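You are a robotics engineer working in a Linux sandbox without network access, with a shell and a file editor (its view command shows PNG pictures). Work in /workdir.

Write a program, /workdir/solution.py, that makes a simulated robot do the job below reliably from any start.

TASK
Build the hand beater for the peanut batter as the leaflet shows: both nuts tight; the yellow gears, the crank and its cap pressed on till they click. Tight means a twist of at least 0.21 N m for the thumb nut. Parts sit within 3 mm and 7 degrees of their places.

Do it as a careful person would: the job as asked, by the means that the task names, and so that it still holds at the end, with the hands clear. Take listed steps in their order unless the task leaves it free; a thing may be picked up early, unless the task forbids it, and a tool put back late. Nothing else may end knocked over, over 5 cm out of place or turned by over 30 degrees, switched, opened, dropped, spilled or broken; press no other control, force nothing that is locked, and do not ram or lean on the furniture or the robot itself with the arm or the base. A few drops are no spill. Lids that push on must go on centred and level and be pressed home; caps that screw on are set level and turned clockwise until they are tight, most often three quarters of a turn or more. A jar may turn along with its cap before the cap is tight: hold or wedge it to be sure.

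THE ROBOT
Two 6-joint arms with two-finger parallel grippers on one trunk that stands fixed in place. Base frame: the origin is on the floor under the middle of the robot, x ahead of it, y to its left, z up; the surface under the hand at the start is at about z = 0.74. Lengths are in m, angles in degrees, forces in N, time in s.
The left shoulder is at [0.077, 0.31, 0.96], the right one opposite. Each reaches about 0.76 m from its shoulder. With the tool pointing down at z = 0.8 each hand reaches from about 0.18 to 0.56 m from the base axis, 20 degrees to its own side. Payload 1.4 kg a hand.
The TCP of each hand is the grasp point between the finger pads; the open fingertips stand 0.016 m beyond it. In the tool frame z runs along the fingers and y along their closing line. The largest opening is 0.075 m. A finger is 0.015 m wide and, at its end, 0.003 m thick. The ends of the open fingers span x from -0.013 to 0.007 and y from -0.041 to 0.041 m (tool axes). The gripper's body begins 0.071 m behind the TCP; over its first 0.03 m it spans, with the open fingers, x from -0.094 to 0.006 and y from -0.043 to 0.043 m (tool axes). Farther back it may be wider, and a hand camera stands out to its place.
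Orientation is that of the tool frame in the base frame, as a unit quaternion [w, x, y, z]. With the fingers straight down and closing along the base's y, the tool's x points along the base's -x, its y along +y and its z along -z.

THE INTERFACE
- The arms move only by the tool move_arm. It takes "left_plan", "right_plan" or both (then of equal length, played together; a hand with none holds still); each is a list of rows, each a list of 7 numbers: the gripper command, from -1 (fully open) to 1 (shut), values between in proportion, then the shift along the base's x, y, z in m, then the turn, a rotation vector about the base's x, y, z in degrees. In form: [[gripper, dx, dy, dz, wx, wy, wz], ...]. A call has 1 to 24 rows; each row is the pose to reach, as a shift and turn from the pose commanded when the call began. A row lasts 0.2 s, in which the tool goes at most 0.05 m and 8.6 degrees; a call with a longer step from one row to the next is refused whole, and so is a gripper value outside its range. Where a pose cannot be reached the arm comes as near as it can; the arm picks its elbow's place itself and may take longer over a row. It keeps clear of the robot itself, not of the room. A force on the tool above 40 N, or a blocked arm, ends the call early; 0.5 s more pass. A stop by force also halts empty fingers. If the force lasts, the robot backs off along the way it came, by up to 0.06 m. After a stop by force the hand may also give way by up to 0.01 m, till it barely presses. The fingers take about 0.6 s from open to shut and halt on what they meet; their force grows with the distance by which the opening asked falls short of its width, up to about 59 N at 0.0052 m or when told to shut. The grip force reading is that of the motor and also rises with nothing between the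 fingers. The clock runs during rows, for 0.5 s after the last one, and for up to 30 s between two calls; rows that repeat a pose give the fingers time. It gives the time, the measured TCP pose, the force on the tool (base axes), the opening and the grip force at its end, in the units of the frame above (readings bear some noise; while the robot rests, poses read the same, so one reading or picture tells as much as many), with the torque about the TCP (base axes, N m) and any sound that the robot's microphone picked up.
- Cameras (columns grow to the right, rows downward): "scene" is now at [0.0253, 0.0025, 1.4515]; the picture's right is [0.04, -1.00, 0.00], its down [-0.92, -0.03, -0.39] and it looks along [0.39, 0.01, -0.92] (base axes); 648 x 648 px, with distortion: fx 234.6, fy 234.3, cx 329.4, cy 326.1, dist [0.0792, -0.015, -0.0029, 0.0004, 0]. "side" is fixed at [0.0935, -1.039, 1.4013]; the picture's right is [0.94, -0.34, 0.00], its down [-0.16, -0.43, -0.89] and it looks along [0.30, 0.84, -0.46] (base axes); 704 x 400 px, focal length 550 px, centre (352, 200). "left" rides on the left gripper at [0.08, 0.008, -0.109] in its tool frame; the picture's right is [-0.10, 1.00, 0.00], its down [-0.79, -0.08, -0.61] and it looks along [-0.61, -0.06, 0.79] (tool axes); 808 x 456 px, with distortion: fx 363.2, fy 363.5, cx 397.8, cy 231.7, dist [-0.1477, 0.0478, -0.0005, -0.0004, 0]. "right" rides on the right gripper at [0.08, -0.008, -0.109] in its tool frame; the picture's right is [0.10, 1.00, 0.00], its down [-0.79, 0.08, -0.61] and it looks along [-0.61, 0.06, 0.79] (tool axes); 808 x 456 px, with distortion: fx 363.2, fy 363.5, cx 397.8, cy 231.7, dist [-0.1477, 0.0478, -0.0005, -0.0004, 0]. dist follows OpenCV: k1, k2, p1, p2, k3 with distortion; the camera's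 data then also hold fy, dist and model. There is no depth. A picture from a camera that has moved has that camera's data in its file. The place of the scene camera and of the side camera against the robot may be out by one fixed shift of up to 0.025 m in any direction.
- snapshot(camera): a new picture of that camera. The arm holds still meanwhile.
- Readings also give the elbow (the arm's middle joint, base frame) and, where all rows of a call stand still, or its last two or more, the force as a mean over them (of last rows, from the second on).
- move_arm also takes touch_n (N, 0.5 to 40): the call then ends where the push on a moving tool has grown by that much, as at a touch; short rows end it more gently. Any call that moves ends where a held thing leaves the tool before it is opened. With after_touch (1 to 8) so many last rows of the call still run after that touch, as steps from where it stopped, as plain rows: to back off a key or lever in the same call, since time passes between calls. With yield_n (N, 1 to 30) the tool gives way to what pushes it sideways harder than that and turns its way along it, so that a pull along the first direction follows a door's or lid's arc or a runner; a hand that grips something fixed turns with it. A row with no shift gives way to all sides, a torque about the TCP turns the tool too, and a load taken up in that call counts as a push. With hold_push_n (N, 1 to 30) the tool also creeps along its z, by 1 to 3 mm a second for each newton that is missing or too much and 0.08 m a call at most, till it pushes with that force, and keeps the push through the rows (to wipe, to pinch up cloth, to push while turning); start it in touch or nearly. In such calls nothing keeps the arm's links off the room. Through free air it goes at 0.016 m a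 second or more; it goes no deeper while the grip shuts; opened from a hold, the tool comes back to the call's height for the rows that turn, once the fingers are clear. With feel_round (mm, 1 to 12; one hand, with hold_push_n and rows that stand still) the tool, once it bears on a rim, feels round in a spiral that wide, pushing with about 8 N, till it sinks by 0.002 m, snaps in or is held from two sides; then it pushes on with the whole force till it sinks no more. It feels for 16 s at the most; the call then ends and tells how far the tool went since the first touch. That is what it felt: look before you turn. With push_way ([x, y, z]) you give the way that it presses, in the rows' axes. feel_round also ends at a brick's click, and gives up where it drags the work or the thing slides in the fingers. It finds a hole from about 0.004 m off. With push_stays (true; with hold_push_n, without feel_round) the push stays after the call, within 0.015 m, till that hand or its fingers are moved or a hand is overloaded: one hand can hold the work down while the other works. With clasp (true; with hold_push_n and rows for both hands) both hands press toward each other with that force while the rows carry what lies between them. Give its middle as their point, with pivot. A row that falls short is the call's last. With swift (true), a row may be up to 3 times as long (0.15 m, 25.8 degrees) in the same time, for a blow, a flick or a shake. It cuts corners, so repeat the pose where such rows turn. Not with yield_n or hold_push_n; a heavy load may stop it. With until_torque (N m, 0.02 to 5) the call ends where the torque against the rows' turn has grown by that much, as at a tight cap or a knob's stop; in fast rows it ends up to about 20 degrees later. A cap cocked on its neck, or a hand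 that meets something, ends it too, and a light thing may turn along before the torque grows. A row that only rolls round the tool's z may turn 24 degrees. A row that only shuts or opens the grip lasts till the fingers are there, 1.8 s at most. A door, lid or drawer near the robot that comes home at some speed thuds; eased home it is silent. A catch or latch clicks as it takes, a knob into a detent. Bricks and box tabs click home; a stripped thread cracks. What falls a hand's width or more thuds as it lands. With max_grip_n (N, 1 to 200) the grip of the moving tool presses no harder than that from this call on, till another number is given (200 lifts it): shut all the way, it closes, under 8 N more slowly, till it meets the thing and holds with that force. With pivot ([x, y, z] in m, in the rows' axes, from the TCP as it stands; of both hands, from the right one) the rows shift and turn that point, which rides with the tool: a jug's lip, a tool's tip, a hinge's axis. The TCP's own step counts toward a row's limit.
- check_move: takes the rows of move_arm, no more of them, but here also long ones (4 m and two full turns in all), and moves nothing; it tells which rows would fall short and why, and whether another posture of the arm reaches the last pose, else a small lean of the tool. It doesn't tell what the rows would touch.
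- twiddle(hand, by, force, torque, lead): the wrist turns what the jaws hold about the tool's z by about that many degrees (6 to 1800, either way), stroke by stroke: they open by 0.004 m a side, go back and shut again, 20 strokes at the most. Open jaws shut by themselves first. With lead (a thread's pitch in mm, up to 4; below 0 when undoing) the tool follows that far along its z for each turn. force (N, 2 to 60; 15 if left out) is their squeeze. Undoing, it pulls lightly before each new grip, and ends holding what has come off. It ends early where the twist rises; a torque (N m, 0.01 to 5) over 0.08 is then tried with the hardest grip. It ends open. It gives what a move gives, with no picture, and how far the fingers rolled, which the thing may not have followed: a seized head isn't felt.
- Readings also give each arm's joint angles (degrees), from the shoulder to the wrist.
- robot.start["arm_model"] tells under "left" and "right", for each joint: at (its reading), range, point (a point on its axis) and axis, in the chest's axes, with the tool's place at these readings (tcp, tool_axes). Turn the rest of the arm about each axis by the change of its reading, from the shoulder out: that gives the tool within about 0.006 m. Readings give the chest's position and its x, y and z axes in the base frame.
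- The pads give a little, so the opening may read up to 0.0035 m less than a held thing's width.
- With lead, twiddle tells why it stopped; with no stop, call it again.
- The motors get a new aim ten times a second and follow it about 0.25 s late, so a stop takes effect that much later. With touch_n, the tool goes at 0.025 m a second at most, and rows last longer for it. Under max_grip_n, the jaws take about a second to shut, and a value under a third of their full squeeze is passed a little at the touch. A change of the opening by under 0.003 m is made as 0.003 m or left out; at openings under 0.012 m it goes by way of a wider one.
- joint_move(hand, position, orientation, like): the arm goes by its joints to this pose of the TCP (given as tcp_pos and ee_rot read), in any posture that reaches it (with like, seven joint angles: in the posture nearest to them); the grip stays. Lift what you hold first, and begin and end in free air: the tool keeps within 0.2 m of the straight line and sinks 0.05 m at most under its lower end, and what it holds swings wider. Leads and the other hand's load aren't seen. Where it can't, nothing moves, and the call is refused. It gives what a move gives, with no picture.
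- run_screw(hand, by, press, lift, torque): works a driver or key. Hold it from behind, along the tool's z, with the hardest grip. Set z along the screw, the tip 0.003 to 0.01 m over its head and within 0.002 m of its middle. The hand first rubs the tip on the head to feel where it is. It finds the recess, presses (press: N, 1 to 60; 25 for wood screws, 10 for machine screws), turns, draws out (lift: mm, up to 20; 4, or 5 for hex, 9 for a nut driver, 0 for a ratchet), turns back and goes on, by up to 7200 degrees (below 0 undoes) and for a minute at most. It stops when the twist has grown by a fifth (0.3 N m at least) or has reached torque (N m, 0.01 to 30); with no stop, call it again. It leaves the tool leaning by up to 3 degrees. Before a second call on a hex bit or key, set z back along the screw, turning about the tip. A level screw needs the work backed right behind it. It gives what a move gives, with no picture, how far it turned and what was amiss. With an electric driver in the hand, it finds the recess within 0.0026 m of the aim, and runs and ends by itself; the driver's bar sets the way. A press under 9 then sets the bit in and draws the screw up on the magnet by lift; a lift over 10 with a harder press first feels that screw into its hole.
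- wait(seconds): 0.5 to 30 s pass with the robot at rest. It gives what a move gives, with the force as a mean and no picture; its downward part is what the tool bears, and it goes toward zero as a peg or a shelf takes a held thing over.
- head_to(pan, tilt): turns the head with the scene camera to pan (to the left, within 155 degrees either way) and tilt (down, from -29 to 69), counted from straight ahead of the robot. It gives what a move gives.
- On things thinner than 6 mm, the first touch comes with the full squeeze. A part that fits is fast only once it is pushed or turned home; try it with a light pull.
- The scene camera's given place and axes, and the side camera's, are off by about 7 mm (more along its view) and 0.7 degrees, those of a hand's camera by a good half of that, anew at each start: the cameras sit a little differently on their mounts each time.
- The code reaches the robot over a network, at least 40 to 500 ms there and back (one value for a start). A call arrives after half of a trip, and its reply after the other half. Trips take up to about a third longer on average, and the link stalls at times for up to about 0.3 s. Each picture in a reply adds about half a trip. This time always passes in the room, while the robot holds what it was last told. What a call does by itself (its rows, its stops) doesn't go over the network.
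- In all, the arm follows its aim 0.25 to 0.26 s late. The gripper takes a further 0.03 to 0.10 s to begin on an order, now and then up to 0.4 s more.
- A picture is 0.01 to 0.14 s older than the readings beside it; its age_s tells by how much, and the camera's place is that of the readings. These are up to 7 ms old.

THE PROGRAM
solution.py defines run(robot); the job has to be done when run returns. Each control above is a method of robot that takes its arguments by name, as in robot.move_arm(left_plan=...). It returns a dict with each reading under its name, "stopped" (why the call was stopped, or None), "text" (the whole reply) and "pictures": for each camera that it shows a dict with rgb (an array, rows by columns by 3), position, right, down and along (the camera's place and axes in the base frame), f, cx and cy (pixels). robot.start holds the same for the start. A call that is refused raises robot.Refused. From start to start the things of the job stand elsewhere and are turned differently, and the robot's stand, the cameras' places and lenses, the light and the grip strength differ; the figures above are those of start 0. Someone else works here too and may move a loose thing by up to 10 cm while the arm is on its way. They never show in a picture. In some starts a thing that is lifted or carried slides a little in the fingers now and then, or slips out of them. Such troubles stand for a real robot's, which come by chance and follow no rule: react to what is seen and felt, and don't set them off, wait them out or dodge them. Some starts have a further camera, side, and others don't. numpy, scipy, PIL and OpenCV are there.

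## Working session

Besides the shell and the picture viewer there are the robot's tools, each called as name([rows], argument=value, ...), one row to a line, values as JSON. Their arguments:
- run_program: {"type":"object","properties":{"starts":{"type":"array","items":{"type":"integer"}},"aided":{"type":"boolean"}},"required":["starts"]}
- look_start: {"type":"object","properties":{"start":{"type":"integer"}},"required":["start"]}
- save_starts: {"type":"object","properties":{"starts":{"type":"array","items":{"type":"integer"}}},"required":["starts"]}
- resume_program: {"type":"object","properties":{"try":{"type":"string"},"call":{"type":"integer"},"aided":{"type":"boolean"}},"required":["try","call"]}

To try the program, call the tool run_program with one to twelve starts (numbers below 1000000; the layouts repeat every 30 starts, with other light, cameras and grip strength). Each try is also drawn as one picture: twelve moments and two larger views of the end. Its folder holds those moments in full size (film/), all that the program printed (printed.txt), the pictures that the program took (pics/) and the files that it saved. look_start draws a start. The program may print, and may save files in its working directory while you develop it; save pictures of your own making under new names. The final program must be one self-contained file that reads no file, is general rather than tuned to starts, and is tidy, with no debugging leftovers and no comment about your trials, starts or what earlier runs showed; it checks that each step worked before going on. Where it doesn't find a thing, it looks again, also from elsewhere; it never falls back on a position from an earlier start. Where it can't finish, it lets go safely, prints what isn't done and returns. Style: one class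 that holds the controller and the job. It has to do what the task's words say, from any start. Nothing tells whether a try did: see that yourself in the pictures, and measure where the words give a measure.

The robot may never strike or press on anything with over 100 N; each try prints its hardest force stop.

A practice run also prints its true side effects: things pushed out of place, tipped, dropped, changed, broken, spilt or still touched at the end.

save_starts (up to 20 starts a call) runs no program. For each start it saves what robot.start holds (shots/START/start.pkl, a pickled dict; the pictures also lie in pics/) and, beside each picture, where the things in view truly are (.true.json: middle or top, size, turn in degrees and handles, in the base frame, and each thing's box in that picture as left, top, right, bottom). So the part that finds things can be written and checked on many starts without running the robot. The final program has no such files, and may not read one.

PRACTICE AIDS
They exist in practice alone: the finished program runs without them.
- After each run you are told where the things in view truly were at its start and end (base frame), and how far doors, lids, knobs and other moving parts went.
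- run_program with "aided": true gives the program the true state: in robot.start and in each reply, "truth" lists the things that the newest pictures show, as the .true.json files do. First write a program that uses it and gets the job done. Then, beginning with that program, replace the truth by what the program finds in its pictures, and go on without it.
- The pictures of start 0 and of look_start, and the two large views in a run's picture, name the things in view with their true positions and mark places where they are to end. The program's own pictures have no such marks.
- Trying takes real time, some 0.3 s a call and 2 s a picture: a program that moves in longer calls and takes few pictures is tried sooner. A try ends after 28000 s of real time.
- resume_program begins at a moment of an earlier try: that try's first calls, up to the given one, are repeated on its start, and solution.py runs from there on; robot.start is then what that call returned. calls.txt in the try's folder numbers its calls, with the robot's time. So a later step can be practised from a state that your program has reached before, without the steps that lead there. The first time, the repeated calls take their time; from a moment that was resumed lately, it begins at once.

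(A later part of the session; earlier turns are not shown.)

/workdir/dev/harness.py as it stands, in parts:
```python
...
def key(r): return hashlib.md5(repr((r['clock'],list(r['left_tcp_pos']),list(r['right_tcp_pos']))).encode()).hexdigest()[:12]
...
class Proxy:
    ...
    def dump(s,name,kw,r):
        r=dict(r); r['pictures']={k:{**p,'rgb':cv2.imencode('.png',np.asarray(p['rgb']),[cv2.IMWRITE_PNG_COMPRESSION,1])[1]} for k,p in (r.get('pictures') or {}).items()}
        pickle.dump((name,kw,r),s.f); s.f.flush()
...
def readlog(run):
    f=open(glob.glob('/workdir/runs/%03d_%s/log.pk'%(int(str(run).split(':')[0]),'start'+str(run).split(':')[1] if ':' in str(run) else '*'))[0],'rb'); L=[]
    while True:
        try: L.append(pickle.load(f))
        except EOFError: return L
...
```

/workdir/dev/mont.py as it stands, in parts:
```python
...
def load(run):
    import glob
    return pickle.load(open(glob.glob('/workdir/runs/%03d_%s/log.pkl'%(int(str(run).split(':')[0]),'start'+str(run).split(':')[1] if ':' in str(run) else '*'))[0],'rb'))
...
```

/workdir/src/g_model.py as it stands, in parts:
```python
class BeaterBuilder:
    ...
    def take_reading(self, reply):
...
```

```bash
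cd /workdir; for f in lib harness steps exp t6 mo mont; do echo "#### $f"; cat dev/$f.py; done; cat lay.py; ls ck runs; ls runs/011_start0
```

```text
#### lib
import os
os.environ['OPENBLAS_NUM_THREADS']='1'
import sys,glob,pickle,time,json
sys.path.insert(0,'/workdir'); sys.path.insert(0,'/workdir/dev')
_src=''.join(open(f).read() for f in sorted(glob.glob('/workdir/src/*.py')))
_fn=f'/tmp/all_{os.getpid()}.py'; open(_fn,'w').write(_src)
exec(compile(_src,_fn,'exec'))
from mont import mont,load
import lay
np.set_printoptions(precision=2,suppress=True,linewidth=200)
U=spread(1,1)
KIND={'beater stand':'stand','beater bowl':'bowl','spacer sleeve':'sleeve','gear deck':'deck','beater whisk':'whisk','small gear':'yellow gear','large gear':'blue gear','gear bridge':'bridge','thumb nut':'nut','beater crank':'crank','hub cap':'cap','gear tray':'tray','whisk tray':'tray'}
def truepose(t):
    P=level([*t['centre'][:2],t['foot_top_z'][0]],(t['yaw']+22.5*('nut' in t['name']))*DEG)
    return P@pose((-.0235,0,0)) if 'crank' in t['name'] else P
def draw(view,sc=2,flip=True,line=None):
    im=cv2.resize(view.rgb,None,fx=sc,fy=sc,interpolation=cv2.INTER_CUBIC)
    tr=getattr(view,'trust',None) if line is None else None
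    line=line or view.line
    for i,p in enumerate(line.pixel):
        c=(0,255,0) if tr is None or tr[i]>.4 else (255,0,255)
        cv2.circle(im,tuple(int(v) for v in np.round(((p+.5)*sc-.5)*16)),14,c,-1,cv2.LINE_AA,4)
    return im[::-1,::-1].copy() if flip else im
#### harness
from lib import *
import hashlib,traceback
def key(r): return hashlib.md5(repr((r['clock'],list(r['left_tcp_pos']),list(r['right_tcp_pos']))).encode()).hexdigest()[:12]
STD=('left_','right_','chest','head','truth','pictures','text','clock','arm_model')
class Proxy:
    def __init__(s,robot): s.r=robot; s.start=robot.start; s.Refused=robot.Refused; s.n=0; s.last=robot.start; s.lastn=0; s.truth=robot.start.get('truth'); s.f=open('log.pk','wb'); s.dump('start',{},robot.start); s.verbose=True; s.npic=0
    def dump(s,name,kw,r):
        r=dict(r); r['pictures']={k:{**p,'rgb':cv2.imencode('.png',np.asarray(p['rgb']),[cv2.IMWRITE_PNG_COMPRESSION,1])[1]} for k,p in (r.get('pictures') or {}).items()}
        pickle.dump((name,kw,r),s.f); s.f.flush()
    def tell(s,h):
        if s.verbose: print(s.line[0],'lag['+' '.join(f'{x:.1f}' for x in gap(h.local,h.aim)/U)+']',*s.line[1:])
    def __getattr__(s,name):
        def call(**kw):
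            s.n+=1; r=getattr(s.r,name)(**kw); s.dump(name,kw,r)
            if r.get('truth'): s.truth=r['truth']
            if name=='snapshot': s.npic+=1
            if 'left_tcp_pos' in r:
                s.last=r; s.lastn=s.n
                extra={k:v for k,v in r.items() if (not k.startswith(STD) or k.split('_',1)[-1] not in('tcp_pos','ee_rot','ft_force','ft_torque','opening','finger_force','elbow','joint angles') and k.startswith(STD[:2])) and 'joints allow' not in k and 'mean' not in k and not k.startswith('stopped ') and v is not None}
                for h in('left','right'):
                    if s.verbose and (h+'_plan' in kw or kw.get('hand')==h):
                        rows=kw.get(h+'_plan',[[0]*7]); o={k:v for k,v in kw.items() if 'plan' not in k and k not in('push_way','pivot')}
                        f=lambda v,n=1:' '.join(f'{x:.{n}f}' for x in v)
                        s.line=(f"   #{s.n} {h[0]} {len(rows)}r d[{f(np.array(rows[-1][1:])*[1e3,1e3,1e3,1,1,1])}] z{r[h+'_tcp_pos'][2]*1e3:.1f} F[{f(r[h+'_ft_force'],0)}] T[{f(r[h+'_ft_torque'],2)}] o{r[h+'_opening']*1e3:.1f}/{r[h+'_finger_force']:.0f}",o or '',extra or '')
            return r
        return call
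def readlog(run):
    f=open(glob.glob('/workdir/runs/%03d_%s/log.pk'%(int(str(run).split(':')[0]),'start'+str(run).split(':')[1] if ':' in str(run) else '*'))[0],'rb'); L=[]
    while True:
        try: L.append(pickle.load(f))
        except EOFError: return L
def unpack(r): return {**r,'pictures':{k:{**p,'rgb':cv2.imdecode(p['rgb'],1)} for k,p in r['pictures'].items()}}
def checkpoint(B,tag):
    if not isinstance(B.robot,Proxy): return
    B.take_reading(B.robot.wait(seconds=0.5)); os.makedirs('/workdir/ck',exist_ok=True)
    pickle.dump({k:v for k,v in B.__dict__.items() if k!='robot'},open(f'/workdir/ck/{key(B.robot.last)}.pkl','wb'))
    print(f'== CK {tag} call {B.robot.n} clock {B.robot.last["clock"]} pics {B.robot.npic}',flush=True)
def restore(robot):
    if 'arm_model' in robot.start and robot.start['clock']<1: return BeaterBuilder(robot)
    B=BeaterBuilder.__new__(BeaterBuilder); B.__dict__=pickle.load(open(f'/workdir/ck/{key(robot.start)}.pkl','rb')); B.robot=robot
    B.shapes=kit_shapes()
    for t in B.things: t.pieces=B.shapes[t.kind]
    for h in B.hands: h.fingers[0].pieces,h.fingers[1].pieces,h.pieces=gripper_shapes(h.side)
    return B
def f1(v,n=1): return '['+' '.join(f'{x:.{n}f}' for x in v)+']'
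def truth(B,th):
    P=B.place(th); C=np.vstack([p.corners for p in th.pieces]); c=apply(P,(C.min(0)+C.max(0))/2)
    T=[t for t in B.robot.truth or [] if KIND.get(t['name'])==th.kind]
    if not T: return ''
    t=min(T,key=lambda t:norm(t['centre']-c))
    return f"true-est {f1((t['centre']-c)*1e3)} yaw {t.get('yaw')}/{yaw_of(P)/DEG:.0f} tilt {t.get('tilt')} z {f1((np.array(t['foot_top_z'])-.74)*1e3,0)} "+str({k:v for k,v in t.items() if k not in('name','centre','size','yaw','tilt','foot_top_z','box')} or '')
def note(B,view,wanted,q):
    print(f'   #{B.robot.n} fit',view.camera.parent.name if view.camera.parent else 'scene',' '.join(f'{w.kind[:3]}{x*100:.0f}' for w,x in zip(wanted,q) if x==x and (w.parent is not None or w.kind=='stand' or x<.3)))
    if hasattr(view,'line'):
        os.makedirs('o',exist_ok=True); cv2.imwrite(f'o/{B.robot.n}.jpg',draw(view,2,view.camera.parent is not None)[:,:,::-1],[cv2.IMWRITE_JPEG_QUALITY,88])
BeaterBuilder.checkpoint=checkpoint; BeaterBuilder.truth=truth; BeaterBuilder.note=note
def run(robot):
    import exp
    out=sys.stdout; sys.stdout=open('out.txt','w',buffering=1)
    t=time.time(); B=restore(Proxy(robot))
    try: exp.main(B)
    except Exception: print(traceback.format_exc()); print(traceback.format_exc()[-700:],file=out)
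    sys.stdout=out
    print('real',int(time.time()-t),'cpu',int(time.process_time()),'calls',B.robot.n,'pics',B.robot.npic)
def report(B,t,tag='off'):
    print(f'  >{B.robot.n}',tag,t.kind,f1(B.off_seat(t)/U if tag!='held' else B.state[t.slots]/U),B.truth(t) if B.robot.n!=B.robot.lastn else '')
BeaterBuilder.report=report
def aided_init(B):
    seen={}
    for h in B.hands: B.fit(B.view_from(h,B.robot.start['pictures'][h.name]),h.fingers)
    for h in B.hands: B.travel(h,B.viewpoint(h,np.array([.48,.04+h.side*.2,.76]),-h.side*30*DEG,52*DEG,.36))
    B.robot.snapshot(camera='scene')
    for t in B.robot.start['truth']+B.robot.truth: seen[t['name'],*np.round(t['centre'],2)]=t
    for t in seen.values():
        k=KIND[t['name']]; x=B.make_thing(k,truepose(t),spread([1,1,.1],[.05,.05,1.5]))
        if t['name']=='whisk tray': B.make_thing('rack',truepose(t),U)
        if k=='stand': B.stand=x
    print([t.kind for t in B.things])
    for h in B.hands: B.look(h)
#### steps
from harness import *
def loose(B,k): return [t for t in B.things if t.kind==k and t.parent is None]
def fetch(B,k,i):
    sp=PARTS[k]; th=loose(B,k)[0]; seat=sp.seats[i]; h=B.left if B.place(th)[1,3]>0 else B.right
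    S=B.place(B.stand)@seat
    lean,a,b=B.plan(h,th,S)
    B.pick(h,th,lean,a)
    B.watch(B.other(h),S[:3,3]+UP*sp.entry,grip_pose(k,shifted(S,UP*sp.entry),h.side,b,lean))
    B.bring(h,th,seat,b); B.checkpoint(f'over {k} {i}')
    return h,th
def both(B,h,th,tag='seen'):
    B.loosen(th,spread(.5,1)); B.loosen(B.stand,spread([.5,.5,0],[0,0,.2])); B.look(h); B.look(B.other(h)); B.report(th,tag)
def release(B,h,th):
    P=B.place(th); B.bear(h,B.place(h),0)
    B.set_grip(h,PARTS[th.kind].width+10*MM); B.anchor(th,B.stand,P,spread(1,[1,1,4]))
    B.move(h,shifted(B.place(h),UP*.04),pace=.3); both(B,h,th,'free'); print('   stand',B.truth(B.stand)); B.checkpoint('done '+th.kind)
def held(B):
    th=[t for t in B.things if t.parent in B.hands][0]; return th.parent,th
def count(B,k): return sum(t.kind==k and t.parent is B.stand for t in B.things)
#### exp
from steps import *
def main(B):
    for k in('sleeve','deck','whisk','yellow gear'):
        for i in range(count(B,k),len(PARTS[k].seats)):
            h,th=fetch(B,k,i)
            B.lower(h,th); both(B,h,th)
            if B.off_seat(th)[2]>4*MM or k=='yellow gear': return B.checkpoint('stuck')
            release(B,h,th)
#### t6
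from lib import *
for s in map(int,sys.argv[1:]):
    B=BeaterBuilder(Rec(start=pickle.load(open(f'/workdir/shots/{s}/start.pkl','rb'))))
    for t in lay.things(s):
        x=B.make_thing(KIND[t['name']],truepose(t),U)
        if t['name']=='whisk tray': B.make_thing('rack',truepose(t),U)
    S=B.place([t for t in B.things if t.kind=='stand'][0]); print(s,S[:2,3],yaw_of(S)/DEG); t0=time.time()
    for k,sp in PARTS.items():
        for th,seat in zip([t for t in B.things if t.kind==k],sp.seats):
            h=B.left if B.place(th)[1,3]>0 else B.right
            B.plan(h,th,S@seat); B.anchor(th,None,S@seat,U)
    print(time.time()-t0)
#### mo
import sys; sys.path.insert(0,'/workdir/dev')
from mont import *
mont([cv2.resize(cv2.imread(f)[:,:,::-1],None,fx=float(sys.argv[2]),fy=float(sys.argv[2]),interpolation=cv2.INTER_AREA) for f in sys.argv[3:]],int(sys.argv[1]))
#### mont
import sys,pickle,cv2,numpy as np
def load(run):
    import glob
    return pickle.load(open(glob.glob('/workdir/runs/%03d_%s/log.pkl'%(int(str(run).split(':')[0]),'start'+str(run).split(':')[1] if ':' in str(run) else '*'))[0],'rb'))
def pic(L,i): return list(L[i][2]['pictures'].values())[0]
def mont(ims,cols,out='/workdir/v/m.png'):
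    h=max(i.shape[0] for i in ims);w=max(i.shape[1] for i in ims)
    ims=[cv2.copyMakeBorder(i,0,h-i.shape[0],0,w-i.shape[1],cv2.BORDER_CONSTANT) for i in ims]
    while len(ims)%cols: ims.append(ims[0]*0)
    cv2.imwrite(out,np.vstack([np.hstack(ims[i:i+cols]) for i in range(0,len(ims),cols)])[:,:,::-1])
if __name__=='__main__':
    L=load(sys.argv[1]); cols=int(sys.argv[2]); sc=float(sys.argv[3]); ims=[]
    for a in sys.argv[4:]:
        a=[int(x) for x in a.split(',')]
        im=pic(L,a[0])['rgb'][::-1,::-1]
        if len(a)>1: im=im[a[2]:a[2]+a[4],a[1]:a[1]+a[3]]
        im=cv2.resize(im,None,fx=sc,fy=sc,interpolation=cv2.INTER_CUBIC if sc>1 else cv2.INTER_AREA)
        cv2.putText(im,str(a[0]),(5,20),0,0.7,(255,255,0),2); ims.append(im)
    mont(ims,cols)
import json,glob,pickle,numpy as np
def things(s):
    out=[]
    for f in glob.glob(f'/workdir/shots/{s}/pics/*.true.json'):
        for t in json.load(open(f))['things']:
            if not any(o['name']==t['name'] and np.allclose(o['centre'],t['centre']) for o in out): out.append(t)
    return out
if __name__=='__main__':
  for s in range(30):
    T=things(s); d=pickle.load(open(f'shots/{s}/start.pkl','rb'))
    print(s,len(T),d['left_tcp_pos'],d['right_tcp_pos'],d['head pan, tilt'],d['chest position'],list(d['pictures']))
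    for t in sorted(T,key=lambda t:t['name']):
        if s in(1,2) or t['name'] in('beater stand','gear tray','beater bowl') or t['name'] not in [q['name'] for q in things(0)]: print('    ',t['name'],t['centre'],t['size'],t['yaw'],t['foot_top_z'])
ck:
16eac2e419c7.pkl
43fbc8473200.pkl
9fe0c6c8d4d8.pkl
b19a2e874998.pkl
d17d8e6c7d5c.pkl
d75377993565.pkl
e283a34d793a.pkl

runs:
003_start0
004_start0
005_start0
005_start3
006_start0
007_start0
008_start0
008_start5
009_start0
010_start0
011_start0
012_start0
calls.txt
film
film.png
log.pk
o
pics
printed.txt
solution.py
```

View /workdir/start0/pics/000_scene.png

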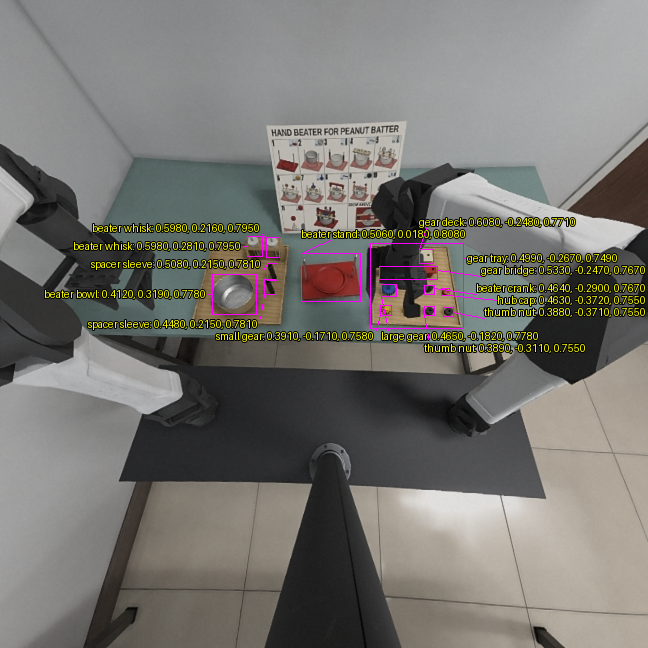

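```bash
cd /workdir; cat > /tmp/a.py <<'E'
import sys; sys.path.insert(0,'/workdir/dev')
from harness import *
L=readlog(11); M=readlog(12)
a=L[70][2]; b=M[0][2]
for k in a:
    if k not in('pictures','text','truth'): print(k,a[k],b.get(k))
print(b.keys())
for i,(n,kw,r) in enumerate(L):
    if n=='wait': print(i,key(r),r['clock'])
E
python3 /tmp/a.py; tail -3 runs/012_start0/calls.txt; tail -3 runs/011_start0/calls.txt; cat runs/011_start0/printed.txt | cut -c1-200 | head -150
```

```text
stopped None None
clock 98.3 98.3
left_tcp_pos [0.508, -0.0748, 0.8595] [0.508, -0.0745, 0.8596]
left_ee_rot [0.304, 0.489, 0.803, -0.152] [0.305, 0.489, 0.803, -0.152]
left_ft_force [3.2, -1.8, -0.8] [2.3, -0.9, -1.2]
left_mean force [1.97, -1.48, -0.49] [1.91, -1.72, -0.57]
left_ft_torque [0.03, 0.0, 0.01] [0.0, 0.0, 0.0]
left_opening 0.0323 0.0323
left_finger_force 0.1 0.1
left_joint angles [37.8, 50.1, 0.0, 66.4, 25.5, 77.3, -20.5] [37.8, 50.1, 0.0, 66.4, 25.5, 77.3, -20.5]
left_elbow [0.2359, 0.1641, 1.1288] [0.2359, 0.1637, 1.1288]
right_tcp_pos [0.3875, -0.1241, 0.9969] [0.3875, -0.1242, 0.9969]
right_ee_rot [0.363, -0.261, 0.89, 0.087] [0.363, -0.26, 0.89, 0.087]
right_ft_force [-1.2, -0.4, -1.5] [-0.4, -1.6, -0.4]
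right_mean force [-0.69, -0.75, -0.57] [-0.83, -0.99, -0.58]
right_ft_torque [0.04, 0.0, 0.02] [0.05, 0.0, 0.02]
right_opening 0.075 0.075
right_finger_force 0.0 0.2
right_joint angles [28.2, -7.5, 0.0, 116.1, 27.5, 88.9, -3.9] [28.2, -7.5, 0.0, 116.1, 27.5, 88.9, -3.9]
right_elbow [0.0471, -0.307, 1.2219] [0.0471, -0.307, 1.2219]
chest position [-0.0001, 0.0002, 0.9598] [-0.0001, 0.0002, 0.9598]
chest axes [[1.0, 0.0, 0.0], [0.0, 1.0, 0.0], [0.0, 0.0, 1.0]] [[1.0, 0.0, 0.0], [0.0, 1.0, 0.0], [0.0, 0.0, 1.0]]
head pan, tilt [2.0, 66.9] [2.0, 66.9]
dict_keys(['stopped', 'text', 'clock', 'left_tcp_pos', 'left_ee_rot', 'left_ft_force', 'left_mean force', 'left_ft_torque', 'left_opening', 'left_finger_force', 'left_joint angles', 'left_elbow', 'right_tcp_pos', 'right_ee_rot', 'right_ft_force', 'right_mean force', 'right_ft_torque', 'right_opening', 'right_finger_force', 'right_joint angles', 'right_elbow', 'chest position', 'chest axes', 'head pan, tilt', 'truth', 'pictures', 'arm_model'])
28 b19a2e874998 39.3
39 43fbc8473200 52.0
59 e283a34d793a 80.5
70 16eac2e419c7 98.3
96 d75377993565 133.4
68 95.8 s snapshot
69 96.6 s snapshot
70 98.3 s wait
134 170.6 s move_arm
135 170.9 s snapshot
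136 171.7 s snapshot
   #1 l 8r d[120.0 -165.9 -13.2 -5.1 -18.5 -29.6] z968.0 F[-2 1 -2] T[0.03 0.00 0.03] o75.0/0 lag[-4.2 2.0 -1.4 0.2 0.4 0.3]  
   #2 r 8r d[73.7 -81.4 9.3 4.1 -18.5 29.8] z966.6 F[-1 -0 -2] T[0.00 -0.02 0.01] o75.0/0 lag[-0.8 2.6 -3.2 -0.3 0.2 0.1]  
['stand', 'bowl', 'deck', 'sleeve', 'whisk', 'sleeve', 'whisk', 'blue gear', 'bridge', 'yellow gear', 'nut', 'yellow gear', 'nut', 'crank', 'cap', 'tray', 'tray', 'rack']
   #4 fit left sta71 dec27 fin67 fin75 fin77 fin74
   #5 fit right sta66 yel21 fin77 fin66 fin73 fin73
   plan bowl left 1.97 [ 25.  -0. -45.]
   #6 l 8r d[31.0 -38.2 -107.4 -4.0 -12.1 28.5] z863.7 F[-0 -0 3] T[-0.05 0.16 -0.02] o22.5/0 lag[2.1 -1.6 1.7 -0.3 -0.5 -0.4]  
   #7 fit left sta68 fin59 fin69
   #8 l 4r d[-5.3 2.6 -33.7 0.2 0.5 0.4] z831.7 F[2 -1 2] T[0.00 0.05 -0.01] o22.5/0 lag[0.4 -1.6 3.5 -0.1 -0.2 -0.1]  
   #9 fit left sta67 fin61 fin56
   #10 l 4r d[-0.4 0.7 -13.8 0.1 0.1 0.2] z816.3 F[-1 -0 1] T[-0.02 0.04 -0.04] o22.5/0 lag[-0.1 -1.9 1.9 -0.3 -0.2 -0.2]  
   #11 fit left sta66 fin61 fin52
   grasp miss [ 0.73  0.58  0.4   0.13 -0.06  0.25]
   #12 l 2r d[0.0 0.0 0.0 0.0 0.0 0.0] z818.6 F[-1 0 4] T[0.42 0.16 0.13] o4.5/58 lag[2.4 -0.2 4.2 0.3 -0.9 0.4]  
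   #13 l 4r d[2.6 1.1 32.5 0.5 -0.7 0.6] z840.0 F[0 0 -4] T[-0.06 -0.06 0.01] o4.3/59 lag[-4.8 -0.4 -6.9 0.0 1.2 -0.0]  
   #14 fit left sta68 bow71 fin64 fin47
   in hand [-1.11 -4.96  2.53  3.48 -0.74 -2.69]
      truth bowl [408. 318. 797.] yaw -88.0 tilt 4 [21. 92.]
   watch 45.0 0.3900000000000001
   #15 r 6r d[-28.5 82.4 -58.3 13.8 -20.2 16.5] z913.4 F[0 -0 2] T[-0.02 0.09 -0.01] o75.0/0 lag[-0.2 -2.6 1.9 -0.2 -0.1 -0.7]  
   #16 l 18r d[49.3 -295.3 -1.4 5.6 -2.2 -44.9] z841.6 F[2 -2 1] T[0.05 0.11 0.05] o4.0/59 lag[-1.4 1.6 -3.9 0.5 1.1 0.4]  
   #17 fit left sta46 bow32 nut29 nut26 cap28 fin65 fin45
   #18 fit right sta65 bow58 fin60 fin75 fin72
   off seat bowl [-0.62  3.04 16.39  0.16 -0.64 -0.33] sd [0.23 0.21 0.24 0.13 0.13 0.75]
      truth bowl [507.  22. 798.] yaw -133.0 tilt 0 [27. 88.]
   #19 l 2r d[1.2 -1.9 -3.0 0.1 0.9 0.4] z837.8 F[-4 4 -2] T[-0.09 -0.02 -0.01] o4.0/59 lag[-2.8 1.0 -4.7 0.4 0.9 0.1]  
   #20 l 1r d[0.3 -0.5 0.7 -0.1 -0.1 -0.0] z839.3 F[-5 7 -4] T[-0.10 -0.05 -0.06] o4.0/59 lag[-3.2 0.4 -3.9 0.4 0.8 0.1]  
   #21 fit left sta46 bow35 nut26 nut28 fin67 fin44
   #22 fit right sta66 bow64 fin60 fin76 fin70
   off seat bowl [-0.44  1.22 13.34  0.16  0.32 -0.19] sd [0.22 0.2  0.21 0.13 0.13 0.7 ]
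      truth bowl [508.  20. 795.] yaw -133.0 tilt 1 [24. 86.]
   #23 l 2r d[0.1 -0.0 -3.5 -0.1 -0.3 0.2] z838.2 F[5 -5 -2] T[-0.07 -0.04 -0.06] o4.0/59 lag[-2.3 0.8 -1.5 0.4 1.0 -0.0]  
   #24 l 1r d[-0.5 -0.4 -1.2 -0.0 -0.1 0.1] z833.8 F[1 -1 -1] T[-0.04 0.08 0.03] o4.0/59 lag[-2.8 3.5 -4.6 0.5 1.2 -0.0]  
   #25 l 1r d[1.0 -0.3 1.0 -0.1 -0.2 0.2] z833.7 F[-2 1 -2] T[-0.05 0.02 0.01] o4.0/59 lag[-3.5 4.3 -5.7 0.7 1.4 -0.1]  
   #26 l 1r d[0.6 -0.9 1.0 -0.1 -0.2 0.1] z834.1 F[0 0 -1] T[-0.03 0.05 -0.01] o4.0/60 lag[-3.9 4.0 -6.4 0.4 1.4 0.0]  
   #27 l 1r d[0.2 -0.7 0.8 0.1 -0.1 -0.1] z834.4 F[-1 1 -2] T[-0.10 0.01 0.00] o4.0/59 lag[-4.6 3.7 -6.9 0.4 1.6 0.0]  
== CK over bowl 0 call 28 clock 39.3 pics 11
   #29 fit left sta42 bow69 nut26 fin63 fin46
   #30 fit right sta64 bow58 fin50 fin76 fin72
   off seat bowl [-0.87  1.62  6.72 -0.44  1.37 -0.37] sd [0.23 0.21 0.21 0.13 0.13 0.75]
      truth bowl [507.  20. 790.] yaw -132.0 tilt 0 [19. 80.]
   #31 l 9r d[-8.3 3.3 -19.4 1.7 0.5 0.4] z826.1 F[-1 0 0] T[-0.03 0.11 -0.02] o4.0/59 lag[-0.6 -0.8 4.2 -0.5 0.6 -0.1]  
   entry [-4.26  1.46 -0.37  0.42  0.92 -0.12]
   #32 l 1r d[-0.1 -0.1 -0.0 0.0 0.0 -0.0] z826.1 F[2 -1 1] T[-0.03 0.11 -0.01] o4.0/59 lag[-0.4 -0.7 4.2 -0.5 0.6 -0.1]  
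   down [-4.21  1.39 -0.37  0.42  0.93 -0.13]
   #33 fit left sta44 bow70 nut27 fin58 fin45
   #34 fit right sta62 bow53 fin57 fin76 fin68
   off seat bowl [-4.29  2.35 -0.09  0.33  0.67 -0.11] sd [0.23 0.21 0.2  0.13 0.13 0.76]
      truth bowl [504.  21. 783.] yaw -132.0 tilt 1 [11. 75.]
   #35 l 2r d[0.0 0.0 0.0 0.0 0.0 0.0] z826.0 F[1 0 1] T[0.02 0.08 -0.02] o15.0/0 lag[-0.4 -0.7 4.1 -0.6 0.6 -0.1]  
   #36 l 5r d[3.3 -4.3 50.5 -1.0 -0.8 -0.1] z868.5 F[8 -9 -1] T[0.15 0.04 0.05] o15.0/0 lag[-2.2 0.7 -3.9 0.4 0.4 -0.1]  
   #37 fit left sta65 bow74 nut29 fin67 fin69 fin64
   #38 fit right sta61 bow68 fin60 fin76 fin76
   off seat bowl [-1.59  1.17 -0.79 -0.52  0.47  0.45] sd [0.25 0.23 0.21 0.13 0.12 1.11]
      truth bowl [505.  20. 782.] yaw -132.0 tilt 0 [12. 72.]
      truth stand [506.  18. 808.] yaw -82.0 tilt 0 [  0. 137.]
== CK done bowl call 39 clock 52.0 pics 17
   plan sleeve left 1.51 [ 35.   -15.01 -60.  ]
   #40 l 14r d[47.6 251.2 0.3 -10.8 -6.6 27.5] z874.5 F[-0 -1 3] T[0.01 0.15 0.07] o40.0/0 lag[-0.3 0.3 1.8 -0.0 -0.4 0.2]  
   #41 fit left sta64 bow71 fin67 fin79
   #42 l 4r d[-1.8 3.6 -38.3 0.3 0.8 0.0] z837.3 F[-0 0 2] T[0.04 0.06 0.05] o40.0/0 lag[1.3 0.5 2.9 -0.2 -0.3 0.1]  
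   #43 fit left sta63 bow66 fin68 fin79
   #44 l 5r d[-1.8 0.0 -14.0 0.2 0.3 -0.0] z825.3 F[0 -0 1] T[0.00 0.05 0.00] o40.0/0 lag[1.2 -0.9 4.9 -0.1 -0.3 0.1]  
   #45 l 1r d[-1.0 -0.7 -2.1 0.1 0.2 -0.2] z820.7 F[-1 0 2] T[-0.03 0.06 -0.03] o40.0/0 lag[0.6 -0.2 2.4 -0.1 -0.4 0.2]  
   #46 fit left sta60 bow67 fin69 fin77
   grasp miss [ 0.52 -0.2   0.62  0.12  0.17 -0.03]
   #47 l 2r d[0.0 0.0 0.0 0.0 0.0 0.0] z820.2 F[-2 1 1] T[0.00 0.04 -0.02] o16.5/59 lag[-0.5 -0.1 1.9 -0.2 -0.1 0.3]  
   #48 l 3r d[-0.9 -0.1 24.6 -0.1 0.1 0.1] z839.4 F[-1 -0 -4] T[0.00 -0.12 0.10] o16.5/59 lag[-1.9 2.1 -3.5 0.1 0.6 0.3]  
   #49 fit left sta61 bow68 sle68 fin69 fin59
   in hand [-0.39 -0.28  0.39 -0.26  0.09 -0.37]
      truth sleeve [505. 215. 799.] yaw -89.0 tilt 1 [26. 92.]
      truth sleeve [448. 215. 781.] yaw -90.0 tilt 0 [ 8. 74.]
   watch 30.000000000000004 0.31500000000000006
   #50 r 6r d[34.6 0.8 84.5 0.4 -0.1 -14.8] z996.4 F[-2 -2 -1] T[0.03 -0.04 0.06] o75.0/0 lag[-1.8 0.0 0.4 0.2 -0.4 0.3]  
   #51 l 14r d[6.8 -281.5 124.8 1.6 -1.5 -45.2] z968.5 F[11 -10 4] T[0.14 0.12 0.09] o16.3/59 lag[0.9 1.4 0.8 -0.3 -0.3 0.5]  
   #52 fit left sta60 sle70 fin59 fin62 fin59
   #53 fit right sta63 bow67 sle72 fin39 fin76 fin75
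   off seat sleeve [ -1.71   0.95 138.58  -0.09  -0.17   0.34] sd [0.29 0.27 0.26 0.28 0.25 1.91]
      truth sleeve [514. -60. 924.] yaw -134.0 tilt 1 [151. 218.]
      truth sleeve [448. 215. 781.] yaw -90.0 tilt 0 [ 8. 74.]
   #54 l 3r d[0.7 -1.3 -7.3 0.3 0.1 -0.3] z964.1 F[-0 0 0] T[0.03 0.00 0.02] o16.3/59 lag[-0.4 1.1 3.8 -0.2 -0.2 0.4]  
   #55 l 1r d[0.4 0.3 -1.8 0.0 0.1 0.0] z959.2 F[4 -3 3] T[0.11 0.05 0.01] o16.3/59 lag[-0.4 1.5 0.6 -0.1 -0.2 0.4]  
   #56 fit left sta65 sle68 fin57 fin61 fin60
   #57 fit right sta65 bow69 sle75 fin43 fin77 fin74
   off seat sleeve [ -1.09   0.82 131.34   0.08  -0.04  -0.23] sd [0.27 0.25 0.24 0.27 0.25 1.91]
      truth sleeve [515. -60. 917.] yaw -135.0 tilt 1 [144. 210.]
      truth sleeve [448. 215. 781.] yaw -90.0 tilt 0 [ 8. 74.]
   #58 l 2r d[0.3 -0.5 -3.5 -0.0 0.0 0.2] z956.5 F[1 -1 0] T[0.02 0.05 0.03] o16.3/59 lag[-0.6 0.9 1.4 -0.0 -0.2 0.2]  
== CK over sleeve 0 call 59 clock 80.5 pics 25
   #60 fit left sta67 sle71 yel29 fin60 fin61 fin66
   #61 fit right sta64 bow69 sle72 fin42 fin77 fin74
   off seat sleeve [ -0.72   0.53 128.78   0.15   0.07   0.24] sd [0.31 0.31 0.23 0.28 0.26 2.06]
      truth sleeve [515. -60. 915.] yaw -135.0 tilt 1 [142. 208.]
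      truth sleeve [448. 215. 781.] yaw -90.0 tilt 0 [ 8. 74.]
   #62 l 11r d[-5.8 4.9 -24.6 1.7 2.0 -0.3] z934.0 F[4 -2 1] T[0.02 0.03 0.02] o16.3/59 lag[5.6 -4.9 3.6 -1.2 -1.7 0.2]  
   entry [ -0.13  -0.04 106.63   0.67   0.59   0.  ]
   #63 l 23r d[-1.8 0.9 -119.0 0.0 0.0 -0.0] z825.2 F[-2 2 2] T[0.03 -0.04 0.05] o16.3/59 lag[6.9 -5.3 13.7 -1.6 -2.1 0.1]  
   down [-0.6   0.2  -2.03  0.27  0.2  -0.13]
   #64 fit left sta75 bow62 sle61 yel29 fin62 fin61
   #65 fit right sta61 bow66 sle61 fin34 fin62 fin75
   off seat sleeve [-0.53  0.55 -0.13  0.4  -0.   -0.4 ] sd [0.52 0.45 0.24 0.46 0.45 2.28]
      truth sleeve [516. -61. 785.] yaw -135.0 tilt 1 [12. 78.]
      truth sleeve [448. 215. 781.] yaw -90.0 tilt 0 [ 8. 74.]
   #66 l 2r d[0.0 0.0 0.0 0.0 0.0 0.0] z825.5 F[-0 -2 3] T[0.09 0.04 0.02] o32.3/0 lag[6.6 -6.6 14.0 -1.8 -2.0 -0.1]  
   #67 l 6r d[7.0 -7.5 52.9 -1.7 -1.9 -0.4] z860.1 F[12 -8 -1] T[0.04 0.13 0.01] o32.3/0 lag[-0.0 0.4 -4.2 0.5 0.4 0.2]  
   #68 fit left sta66 bow66 sle46 yel25 fin63 fin76
   #69 fit right sta67 bow64 sle64 fin30 fin64 fin73
   off seat sleeve [ 0.07  0.32 -0.05 -0.1  -0.01  0.16] sd [0.61 0.54 0.31 0.53 0.6  3.78]
      truth sleeve [517. -60. 785.] yaw -135.0 tilt 0 [12. 78.]
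      truth sleeve [448. 215. 781.] yaw -90.0 tilt 0 [ 8. 74.]
      truth stand [506.  18. 808.] yaw -82.0 tilt 0 [  0. 137.]
== CK done sleeve call 70 clock 98.3 pics 31
   plan sleeve left 1.73 [ 25.   -15.01 -90.  ]
   #71 l 16r d[-63.1 282.8 0.9 4.1 8.9 45.9] z868.7 F[3 -0 4] T[0.01 0.17 -0.04] o40.3/0 lag[0.9 -3.6 3.5 -0.2 -0.5 -0.4]  
   #72 fit left sta62 bow72 sle61 fin68 fin70
   #73 l 4r d[-1.8 2.8 -36.1 0.4 0.5 0.5] z832.4 F[0 -1 3] T[-0.02 0.09 -0.05] o40.3/0 lag[-0.8 -1.8 3.3 -0.1 -0.2 -0.1]  
   #74 fit left sta61 bow71 sle66 fin66 fin75
   #75 l 4r d[1.3 1.0 -12.7 0.0 -0.0 0.1] z819.0 F[-1 -1 1] T[-0.02 0.06 0.01] o40.3/0 lag[0.1 -0.8 2.6 -0.1 -0.3 0.0]  
   #76 fit left sta59 bow72 sle64 fin67 fin76
   grasp miss [ 0.12 -0.85 -0.56  0.04  0.01 -0.01]
   #77 l 2r d[0.0 0.0 0.0 0.0 0.0 0.0] z818.9 F[-2 -0 2] T[0.04 0.11 0.02] o16.3/59 lag[0.9 -0.9 2.5 -0.3 -0.5 -0.0]  
   #78 l 3r d[1.2 0.2 25.4 -0.2 -0.3 0.0] z837.0 F[1 -1 -2] T[-0.01 -0.05 0.02] o16.3/59 lag[-1.7 -0.9 -4.8 0.1 0.6 -0.1]  
   #79 fit left sta62 bow71 sle66 sle68 tra30 fin70 fin55
   in hand [-0.28  0.63 -0.26  0.24 -0.3  -0.37]
      truth sleeve [517. -60. 785.] yaw -135.0 tilt 0 [12. 78.]
      truth sleeve [446. 216. 798.] yaw -89.0 tilt 1 [25. 91.]
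   watch 10.0 0.33000000000000007
   #80 r 8r d[-52.4 203.8 9.9 0.5 0.2 -20.2] z1007.3 F[0 4 2] T[-0.04 0.03 -0.02] o75.0/0 lag[-0.8 -2.7 1.5 0.3 -0.1 -0.1]  
   #81 l 15r d[52.1 -121.1 120.1 6.9 -2.0 -74.9] z971.5 F[-7 3 -3] T[-0.03 -0.06 0.03] o16.0/59 lag[0.0 0.0 0.0 0.0 0.0 0.0]  {'left hand out of reach, approached as far as the arm can': 'row 14 (row 
   #82 fit left sta55 bow70 sle52 fin51 fin59 fin53
   #83 fit right sta60 bow77 sle62 sle76 fin45 fin55 fin76 fin72
   off seat sleeve [  2.48   8.32 150.45  -0.11  -0.9    3.94] sd [0.32 0.27 0.29 0.29 0.24 2.  ]
      truth sleeve [517. -60. 785.] yaw -135.0 tilt 0 [12. 78.]
      truth sleeve [497. 106. 936.] yaw -157.0 tilt 1 [162. 229.]
   #84 l 6r d[-1.7 -7.8 -17.7 0.5 0.7 -4.0] z971.5 F[-3 1 0] T[0.00 -0.03 0.00] o16.0/60 lag[0.0 0.0 0.0 0.0 0.0 0.0]  {'left hand out of reach, approached as far as the arm can': 'row 2 (row 2: the a
   #85 l 6r d[-2.0 -8.1 -18.0 0.4 0.7 -4.0] z971.5 F[-3 2 -0] T[0.02 -0.03 0.02] o16.0/59 lag[0.0 0.0 0.0 0.0 0.0 0.0]  {'left hand out of reach, approached as far as the arm can': 'row 1 (row 1: the 
   #86 l 6r d[-2.1 -8.2 -18.1 0.4 0.7 -4.0] z971.4 F[-2 1 -1] T[0.03 -0.01 0.02] o16.0/59 lag[0.0 0.0 0.0 0.0 0.0 0.0]  {'left hand out of reach, approached as far as the arm can': 'row 1 (row 1: the 
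   #87 l 6r d[-2.1 -8.3 -18.1 0.4 0.8 -4.0] z971.4 F[-3 2 0] T[0.03 -0.01 0.03] o16.0/60 lag[0.0 0.0 0.0 0.0 0.0 0.0]  {'left hand out of reach, approached as far as the arm can': 'row 1 (row 1: the a
   #88 l 6r d[-2.2 -8.3 -18.1 0.4 0.8 -4.0] z971.4 F[-2 1 -1] T[0.03 -0.04 0.04] o16.0/59 lag[0.0 0.0 0.0 0.0 0.0 0.0]  {'left hand out of reach, approached as far as the arm can': 'row 1 (row 1: the 
   #89 fit left sta53 bow70 sle51 fin51 fin58 fin51
   #90 fit right sta60 bow75 sle63 sle76 fin46 fin55 fin76 fin74
   off seat sleeve [  2.53   8.44 150.3   -0.14  -0.95   4.44] sd [0.28 0.24 0.25 0.28 0.23 2.02]
      truth sleeve [517. -60. 785.] yaw -135.0 tilt 0 [12. 78.]
      truth sleeve [497. 106. 936.] yaw -157.0 tilt 1 [162. 229.]
   #91 l 7r d[-2.1 -8.5 -22.3 0.5 0.8 -4.5] z971.3 F[-3 1 -0] T[0.01 0.00 0.02] o16.0/59 lag[0.0 0.0 0.0 0.0 0.0 0.0]  {'left hand out of reach, approached as far as the arm can': 'row 1 (row 1: the a
   #92 l 7r d[-2.1 -8.6 -22.2 0.5 0.8 -4.5] z971.3 F[-2 1 0] T[-0.02 -0.01 -0.01] o16.0/59 lag[0.0 0.0 0.0 0.0 0.0 0.0]  {'left hand out of reach, approached as far as the arm can': 'row 1 (row 1: the
   #93 l 7r d[-2.1 -8.6 -22.2 0.5 0.8 -4.5] z971.3 F[-2 0 -1] T[0.00 -0.03 0.03] o16.0/59 lag[0.0 0.0 0.0 0.0 0.0 0.0]  {'left hand out of reach, approached as far as the arm can': 'row 1 (row 1: the 
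   #94 l 7r d[-2.1 -8.6 -22.2 0.5 0.8 -4.5] z971.1 F[-3 2 -2] T[-0.01 -0.05 0.01] o16.0/59 lag[0.0 0.0 0.0 0.0 0.0 0.0]  {'left hand out of reach, approached as far as the arm can': 'row 1 (row 1: the
   #95 l 7r d[-1.5 -8.9 -22.0 0.3 0.7 -4.6] z971.1 F[-4 2 -2] T[0.01 -0.03 0.07] o16.0/59 lag[0.0 0.0 0.0 0.0 0.0 0.0]  {'left hand out of reach, approached as far as the arm can': 'row 1 (row 1: the 
== CK over sleeve 1 call 96 clock 133.4 pics 39
```

```bash
cd /workdir; python3 - <<'E'
import re
s=open('dev/harness.py').read()
s=s.replace('''    pickle.dump({k:v for k,v in B.__dict__.items() if k!='robot'},open(f'/workdir/ck/{key(B.robot.last)}.pkl','wb'))''','''    pickle.dump({k:v for k,v in B.__dict__.items() if k!='robot'},open(ckname(B.robot.last,B.robot.n),'wb'))''')
s=s.replace('''B.__dict__=pickle.load(open(f'/workdir/ck/{key(robot.start)}.pkl','rb')); B.robot=robot''','''f=min(glob.glob('/workdir/ck/*_*.pkl'),key=lambda f:norm(np.array(os.path.basename(f)[:-4].split('_')[1:],float)-sig(robot.start))); print('restored',f,sig(robot.start))
    B.__dict__=pickle.load(open(f,'rb')); B.robot=robot; robot.n=robot.lastn=int(os.path.basename(f).split('_')[0]); B.take_reading(robot.start)''')
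s=s.replace("def checkpoint(","""def sig(r): return np.r_[r['clock']*10,np.array([*r['left_tcp_pos'],*r['right_tcp_pos']])*1e3]
def ckname(r,n): return '/workdir/ck/%d_'%n+'_'.join('%.1f'%x for x in sig(r))+'.pkl'
def checkpoint(""")
open('dev/harness.py','w').write(s)
E
cat > /tmp/a.py <<'E'
import sys; sys.path.insert(0,'/workdir/dev')
from harness import *
L=readlog(11)
for i,(n,kw,r) in enumerate(L):
    if n=='wait': os.rename(f'/workdir/ck/{key(r)}.pkl',ckname(r,i))
E
python3 /tmp/a.py; rm -f ck/????????????.pkl; ls -la ck
```

```text
total 36028
drwxr-xr-x  2 agent agent    4096 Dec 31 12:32 .
drwxr-xr-x 11 agent agent    4096 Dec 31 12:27 ..
-rw-r--r--  1 agent agent 7375875 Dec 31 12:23 28_393.0_458.7_-40.1_834.5_353.6_-128.3_912.5.pkl
-rw-r--r--  1 agent agent 7375875 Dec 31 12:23 39_520.0_456.3_-43.3_868.8_352.4_-127.6_911.4.pkl
-rw-r--r--  1 agent agent 7376044 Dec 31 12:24 59_805.0_507.9_-72.7_956.5_387.2_-124.1_996.6.pkl
-rw-r--r--  1 agent agent 7376044 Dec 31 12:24 70_983.0_508.0_-74.8_859.5_387.5_-124.1_996.9.pkl
-rw-r--r--  1 agent agent 7376213 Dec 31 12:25 96_1334.0_496.1_96.5_971.1_334.9_75.9_1006.3.pkl
```

resume_program(try="011_start0", call=70, aided=true)

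```text
start 0: the program ran to its end; ended at 251 s after 104 calls; force stops 0; side effects: beat whisk0 is still touched; picture: runs/013_start0/film.png
truly, at the start (base frame, m): beater stand middle [0.506, 0.018, 0.808], turned -82.0 degrees; beater bowl middle [0.412, 0.319, 0.778], turned -89.0 degrees; gear deck middle [0.608, -0.248, 0.771], turned -91.0 degrees; spacer sleeve middle [0.508, 0.215, 0.781], turned -89.0 degrees; beater whisk middle [0.598, 0.281, 0.795], turned -89.0 degrees; spacer sleeve middle [0.448, 0.215, 0.781], turned -89.0 degrees; beater whisk middle [0.598, 0.216, 0.795], turned -89.0 degrees; large gear middle [0.465, -0.182, 0.778], turned -91.0 degrees; gear bridge middle [0.533, -0.247, 0.767], turned -91.0 degrees; small gear middle [0.391, -0.171, 0.758], turned -91.0 degrees; thumb nut middle [0.389, -0.311, 0.755], turned -91.0 degrees; small gear middle [0.39, -0.241, 0.758], turned -91.0 degrees; thumb nut middle [0.388, -0.371, 0.755], turned -91.0 degrees; beater crank middle [0.464, -0.29, 0.767], turned -91.0 degrees; hub cap middle [0.463, -0.372, 0.755], turned -91.0 degrees; gear tray middle [0.499, -0.267, 0.749], turned -91.0 degrees
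truly, at the end (base frame, m): beater stand middle [0.506, 0.018, 0.808], turned -82.0 degrees; beater bowl middle [0.504, 0.02, 0.782], turned -132.0 degrees; gear deck middle [0.505, 0.018, 0.831], turned -82.0 degrees; spacer sleeve middle [0.517, -0.06, 0.785], turned -135.0 degrees; beater whisk middle [0.508, -0.015, 0.815], turned -120.0 degrees; spacer sleeve middle [0.495, 0.098, 0.785], turned -150.0 degrees; large gear middle [0.465, -0.182, 0.778], turned -91.0 degrees; gear bridge middle [0.533, -0.247, 0.767], turned -91.0 degrees; small gear middle [0.391, -0.171, 0.758], turned -91.0 degrees; thumb nut middle [0.389, -0.311, 0.755], turned -91.0 degrees; small gear middle [0.39, -0.241, 0.758], turned -91.0 degrees; thumb nut middle [0.388, -0.371, 0.755], turned -91.0 degrees; beater crank middle [0.464, -0.29, 0.767], turned -91.0 degrees; hub cap middle [0.463, -0.372, 0.755], turned -91.0 degrees; gear tray middle [0.499, -0.267, 0.749], turned -91.0 degrees; hand beater leaflet middle [0.823, 0.006, 0.873], turned -85.0 degrees
real 214 cpu 14 calls 174 pics 38
```

```bash
cd /workdir; ./show 013 170
```

```text
restored /workdir/ck/70_983.0_508.0_-74.8_859.5_387.5_-124.1_996.9.pkl [ 983. 508. -74.5 859.6 387.5 -124.2 996.9]
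 plan sleeve left 1.6 [ 25. -15.01 -75. ]
 >79 held sleeve [-1.0 0.4 -0.7 0.6 -0.5 -0.6] true-est [0.2 -1.0 -1.5] yaw -87.0/-90 tilt 1 z [25 92] 
 watch 30 0.31
 >83 off sleeve [2.9 3.1 143.7 0.2 -0.7 1.5] true-est [-1.0 -0.9 -0.4] yaw -146.0/-148 tilt 1 z [156 222] 
 >86 off sleeve [-0.2 1.7 134.9 0.2 -0.2 1.5] true-est [-0.1 -0.4 -0.6] yaw -148.0/-148 tilt 1 z [147 213] 
== CK over sleeve 1 call 88 clock 124.9 pics 8
 >89 entry sleeve [-0.5 0.5 113.5 0.4 0.6 -0.1] 
 >90 down sleeve [-0.9 0.3 -0.7 0.1 0.3 -0.4] 
 >92 seen sleeve [-0.1 0.3 -0.4 -0.1 -0.2 -0.5] true-est [-0.1 -0.3 -0.3] yaw -149.0/-150 tilt 1 z [12 78] 
 >97 free sleeve [0.4 0.5 -0.2 -0.1 -0.9 -2.6] true-est [-0.2 -0.2 -0.5] yaw -150.0/-152 tilt 0 z [12 78] 
 stand true-est [-0.0 -0.3 -1.0] yaw -82.0/-82 tilt 0 z [0 137] 
== CK done sleeve call 98 clock 141.7 pics 12
 plan deck right 1.96 [25. 15.01 23.29]
 >107 held deck [-0.1 -0.1 0.7 -0.0 -0.2 -0.1] true-est [0.6 -0.5 -0.4] yaw -91.0/-91 tilt 3 z [20 49] 
 watch -60 0.31
 >111 off deck [-1.4 -3.7 75.7 -0.6 0.5 0.3] true-est [-1.0 -0.1 -0.1] yaw -82.0/-82 tilt 1 z [153 181] 
 >118 off deck [1.6 0.5 68.9 0.6 -0.2 0.2] true-est [-2.1 -1.0 -2.3] yaw -82.0/-82 tilt 0 z [144 171] 
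== CK over deck 0 call 120 clock 173.6 pics 20
 >121 entry deck [-0.3 -0.3 55.9 -0.2 0.0 -0.1] 
 >130 entry deck [-1.4 -1.1 57.4 0.3 -0.1 0.1] 
 >138 entry deck [-0.6 -1.1 47.0 -0.4 0.4 0.1] 
 >139 down deck [-1.0 -1.4 -1.4 -0.3 -0.2 0.2] 
 >141 seen deck [-0.5 -0.8 -0.1 0.1 -0.5 0.1] true-est [-0.6 -0.5 -0.4] yaw -82.0/-82 tilt 0 z [78 104] 
 >146 free deck [-0.5 -0.8 -0.2 0.0 -0.5 0.0] true-est [-0.4 -0.5 -0.3] yaw -82.0/-82 tilt 0 z [78 104] 
 stand true-est [0.0 -0.3 -1.0] yaw -82.0/-82 tilt 0 z [0 137] 
== CK done deck call 147 clock 210.7 pics 28
 plan whisk left 2.0 [ 25. -0. -30.]
 >157 held whisk [-0.4 0.6 -0.2 -0.1 -0.1 0.3] true-est [-1.1 -1.1 -0.7] yaw -89.0/-89 tilt 1 z [83 170] 
 watch 60 0.33
 >161 off whisk [-1.6 1.9 78.9 1.1 -0.1 0.2] true-est [-0.7 -0.1 -0.3] yaw -120.0/-119 tilt 1 z [101 188] 
 >167 off whisk [-0.7 0.7 70.4 0.3 0.1 -0.0] true-est [-0.8 -0.6 0.1] yaw -120.0/-119 tilt 0 z [93 179] 
== CK over whisk 0 call 169 clock 241.8 pics 36
 >170 entry whisk [-3.0 2.9 50.5 0.4 0.7 0.2] 
 >171 down whisk [-4.5 5.4 7.9 0.6 0.6 0.3] 
 >173 seen whisk [-4.4 5.1 9.4 0.3 0.5 0.2] true-est [-0.7 0.1 0.1] yaw -120.0/-119 tilt 0 z [32 118] 
== CK stuck call 174 clock 250.7 pics 38
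```

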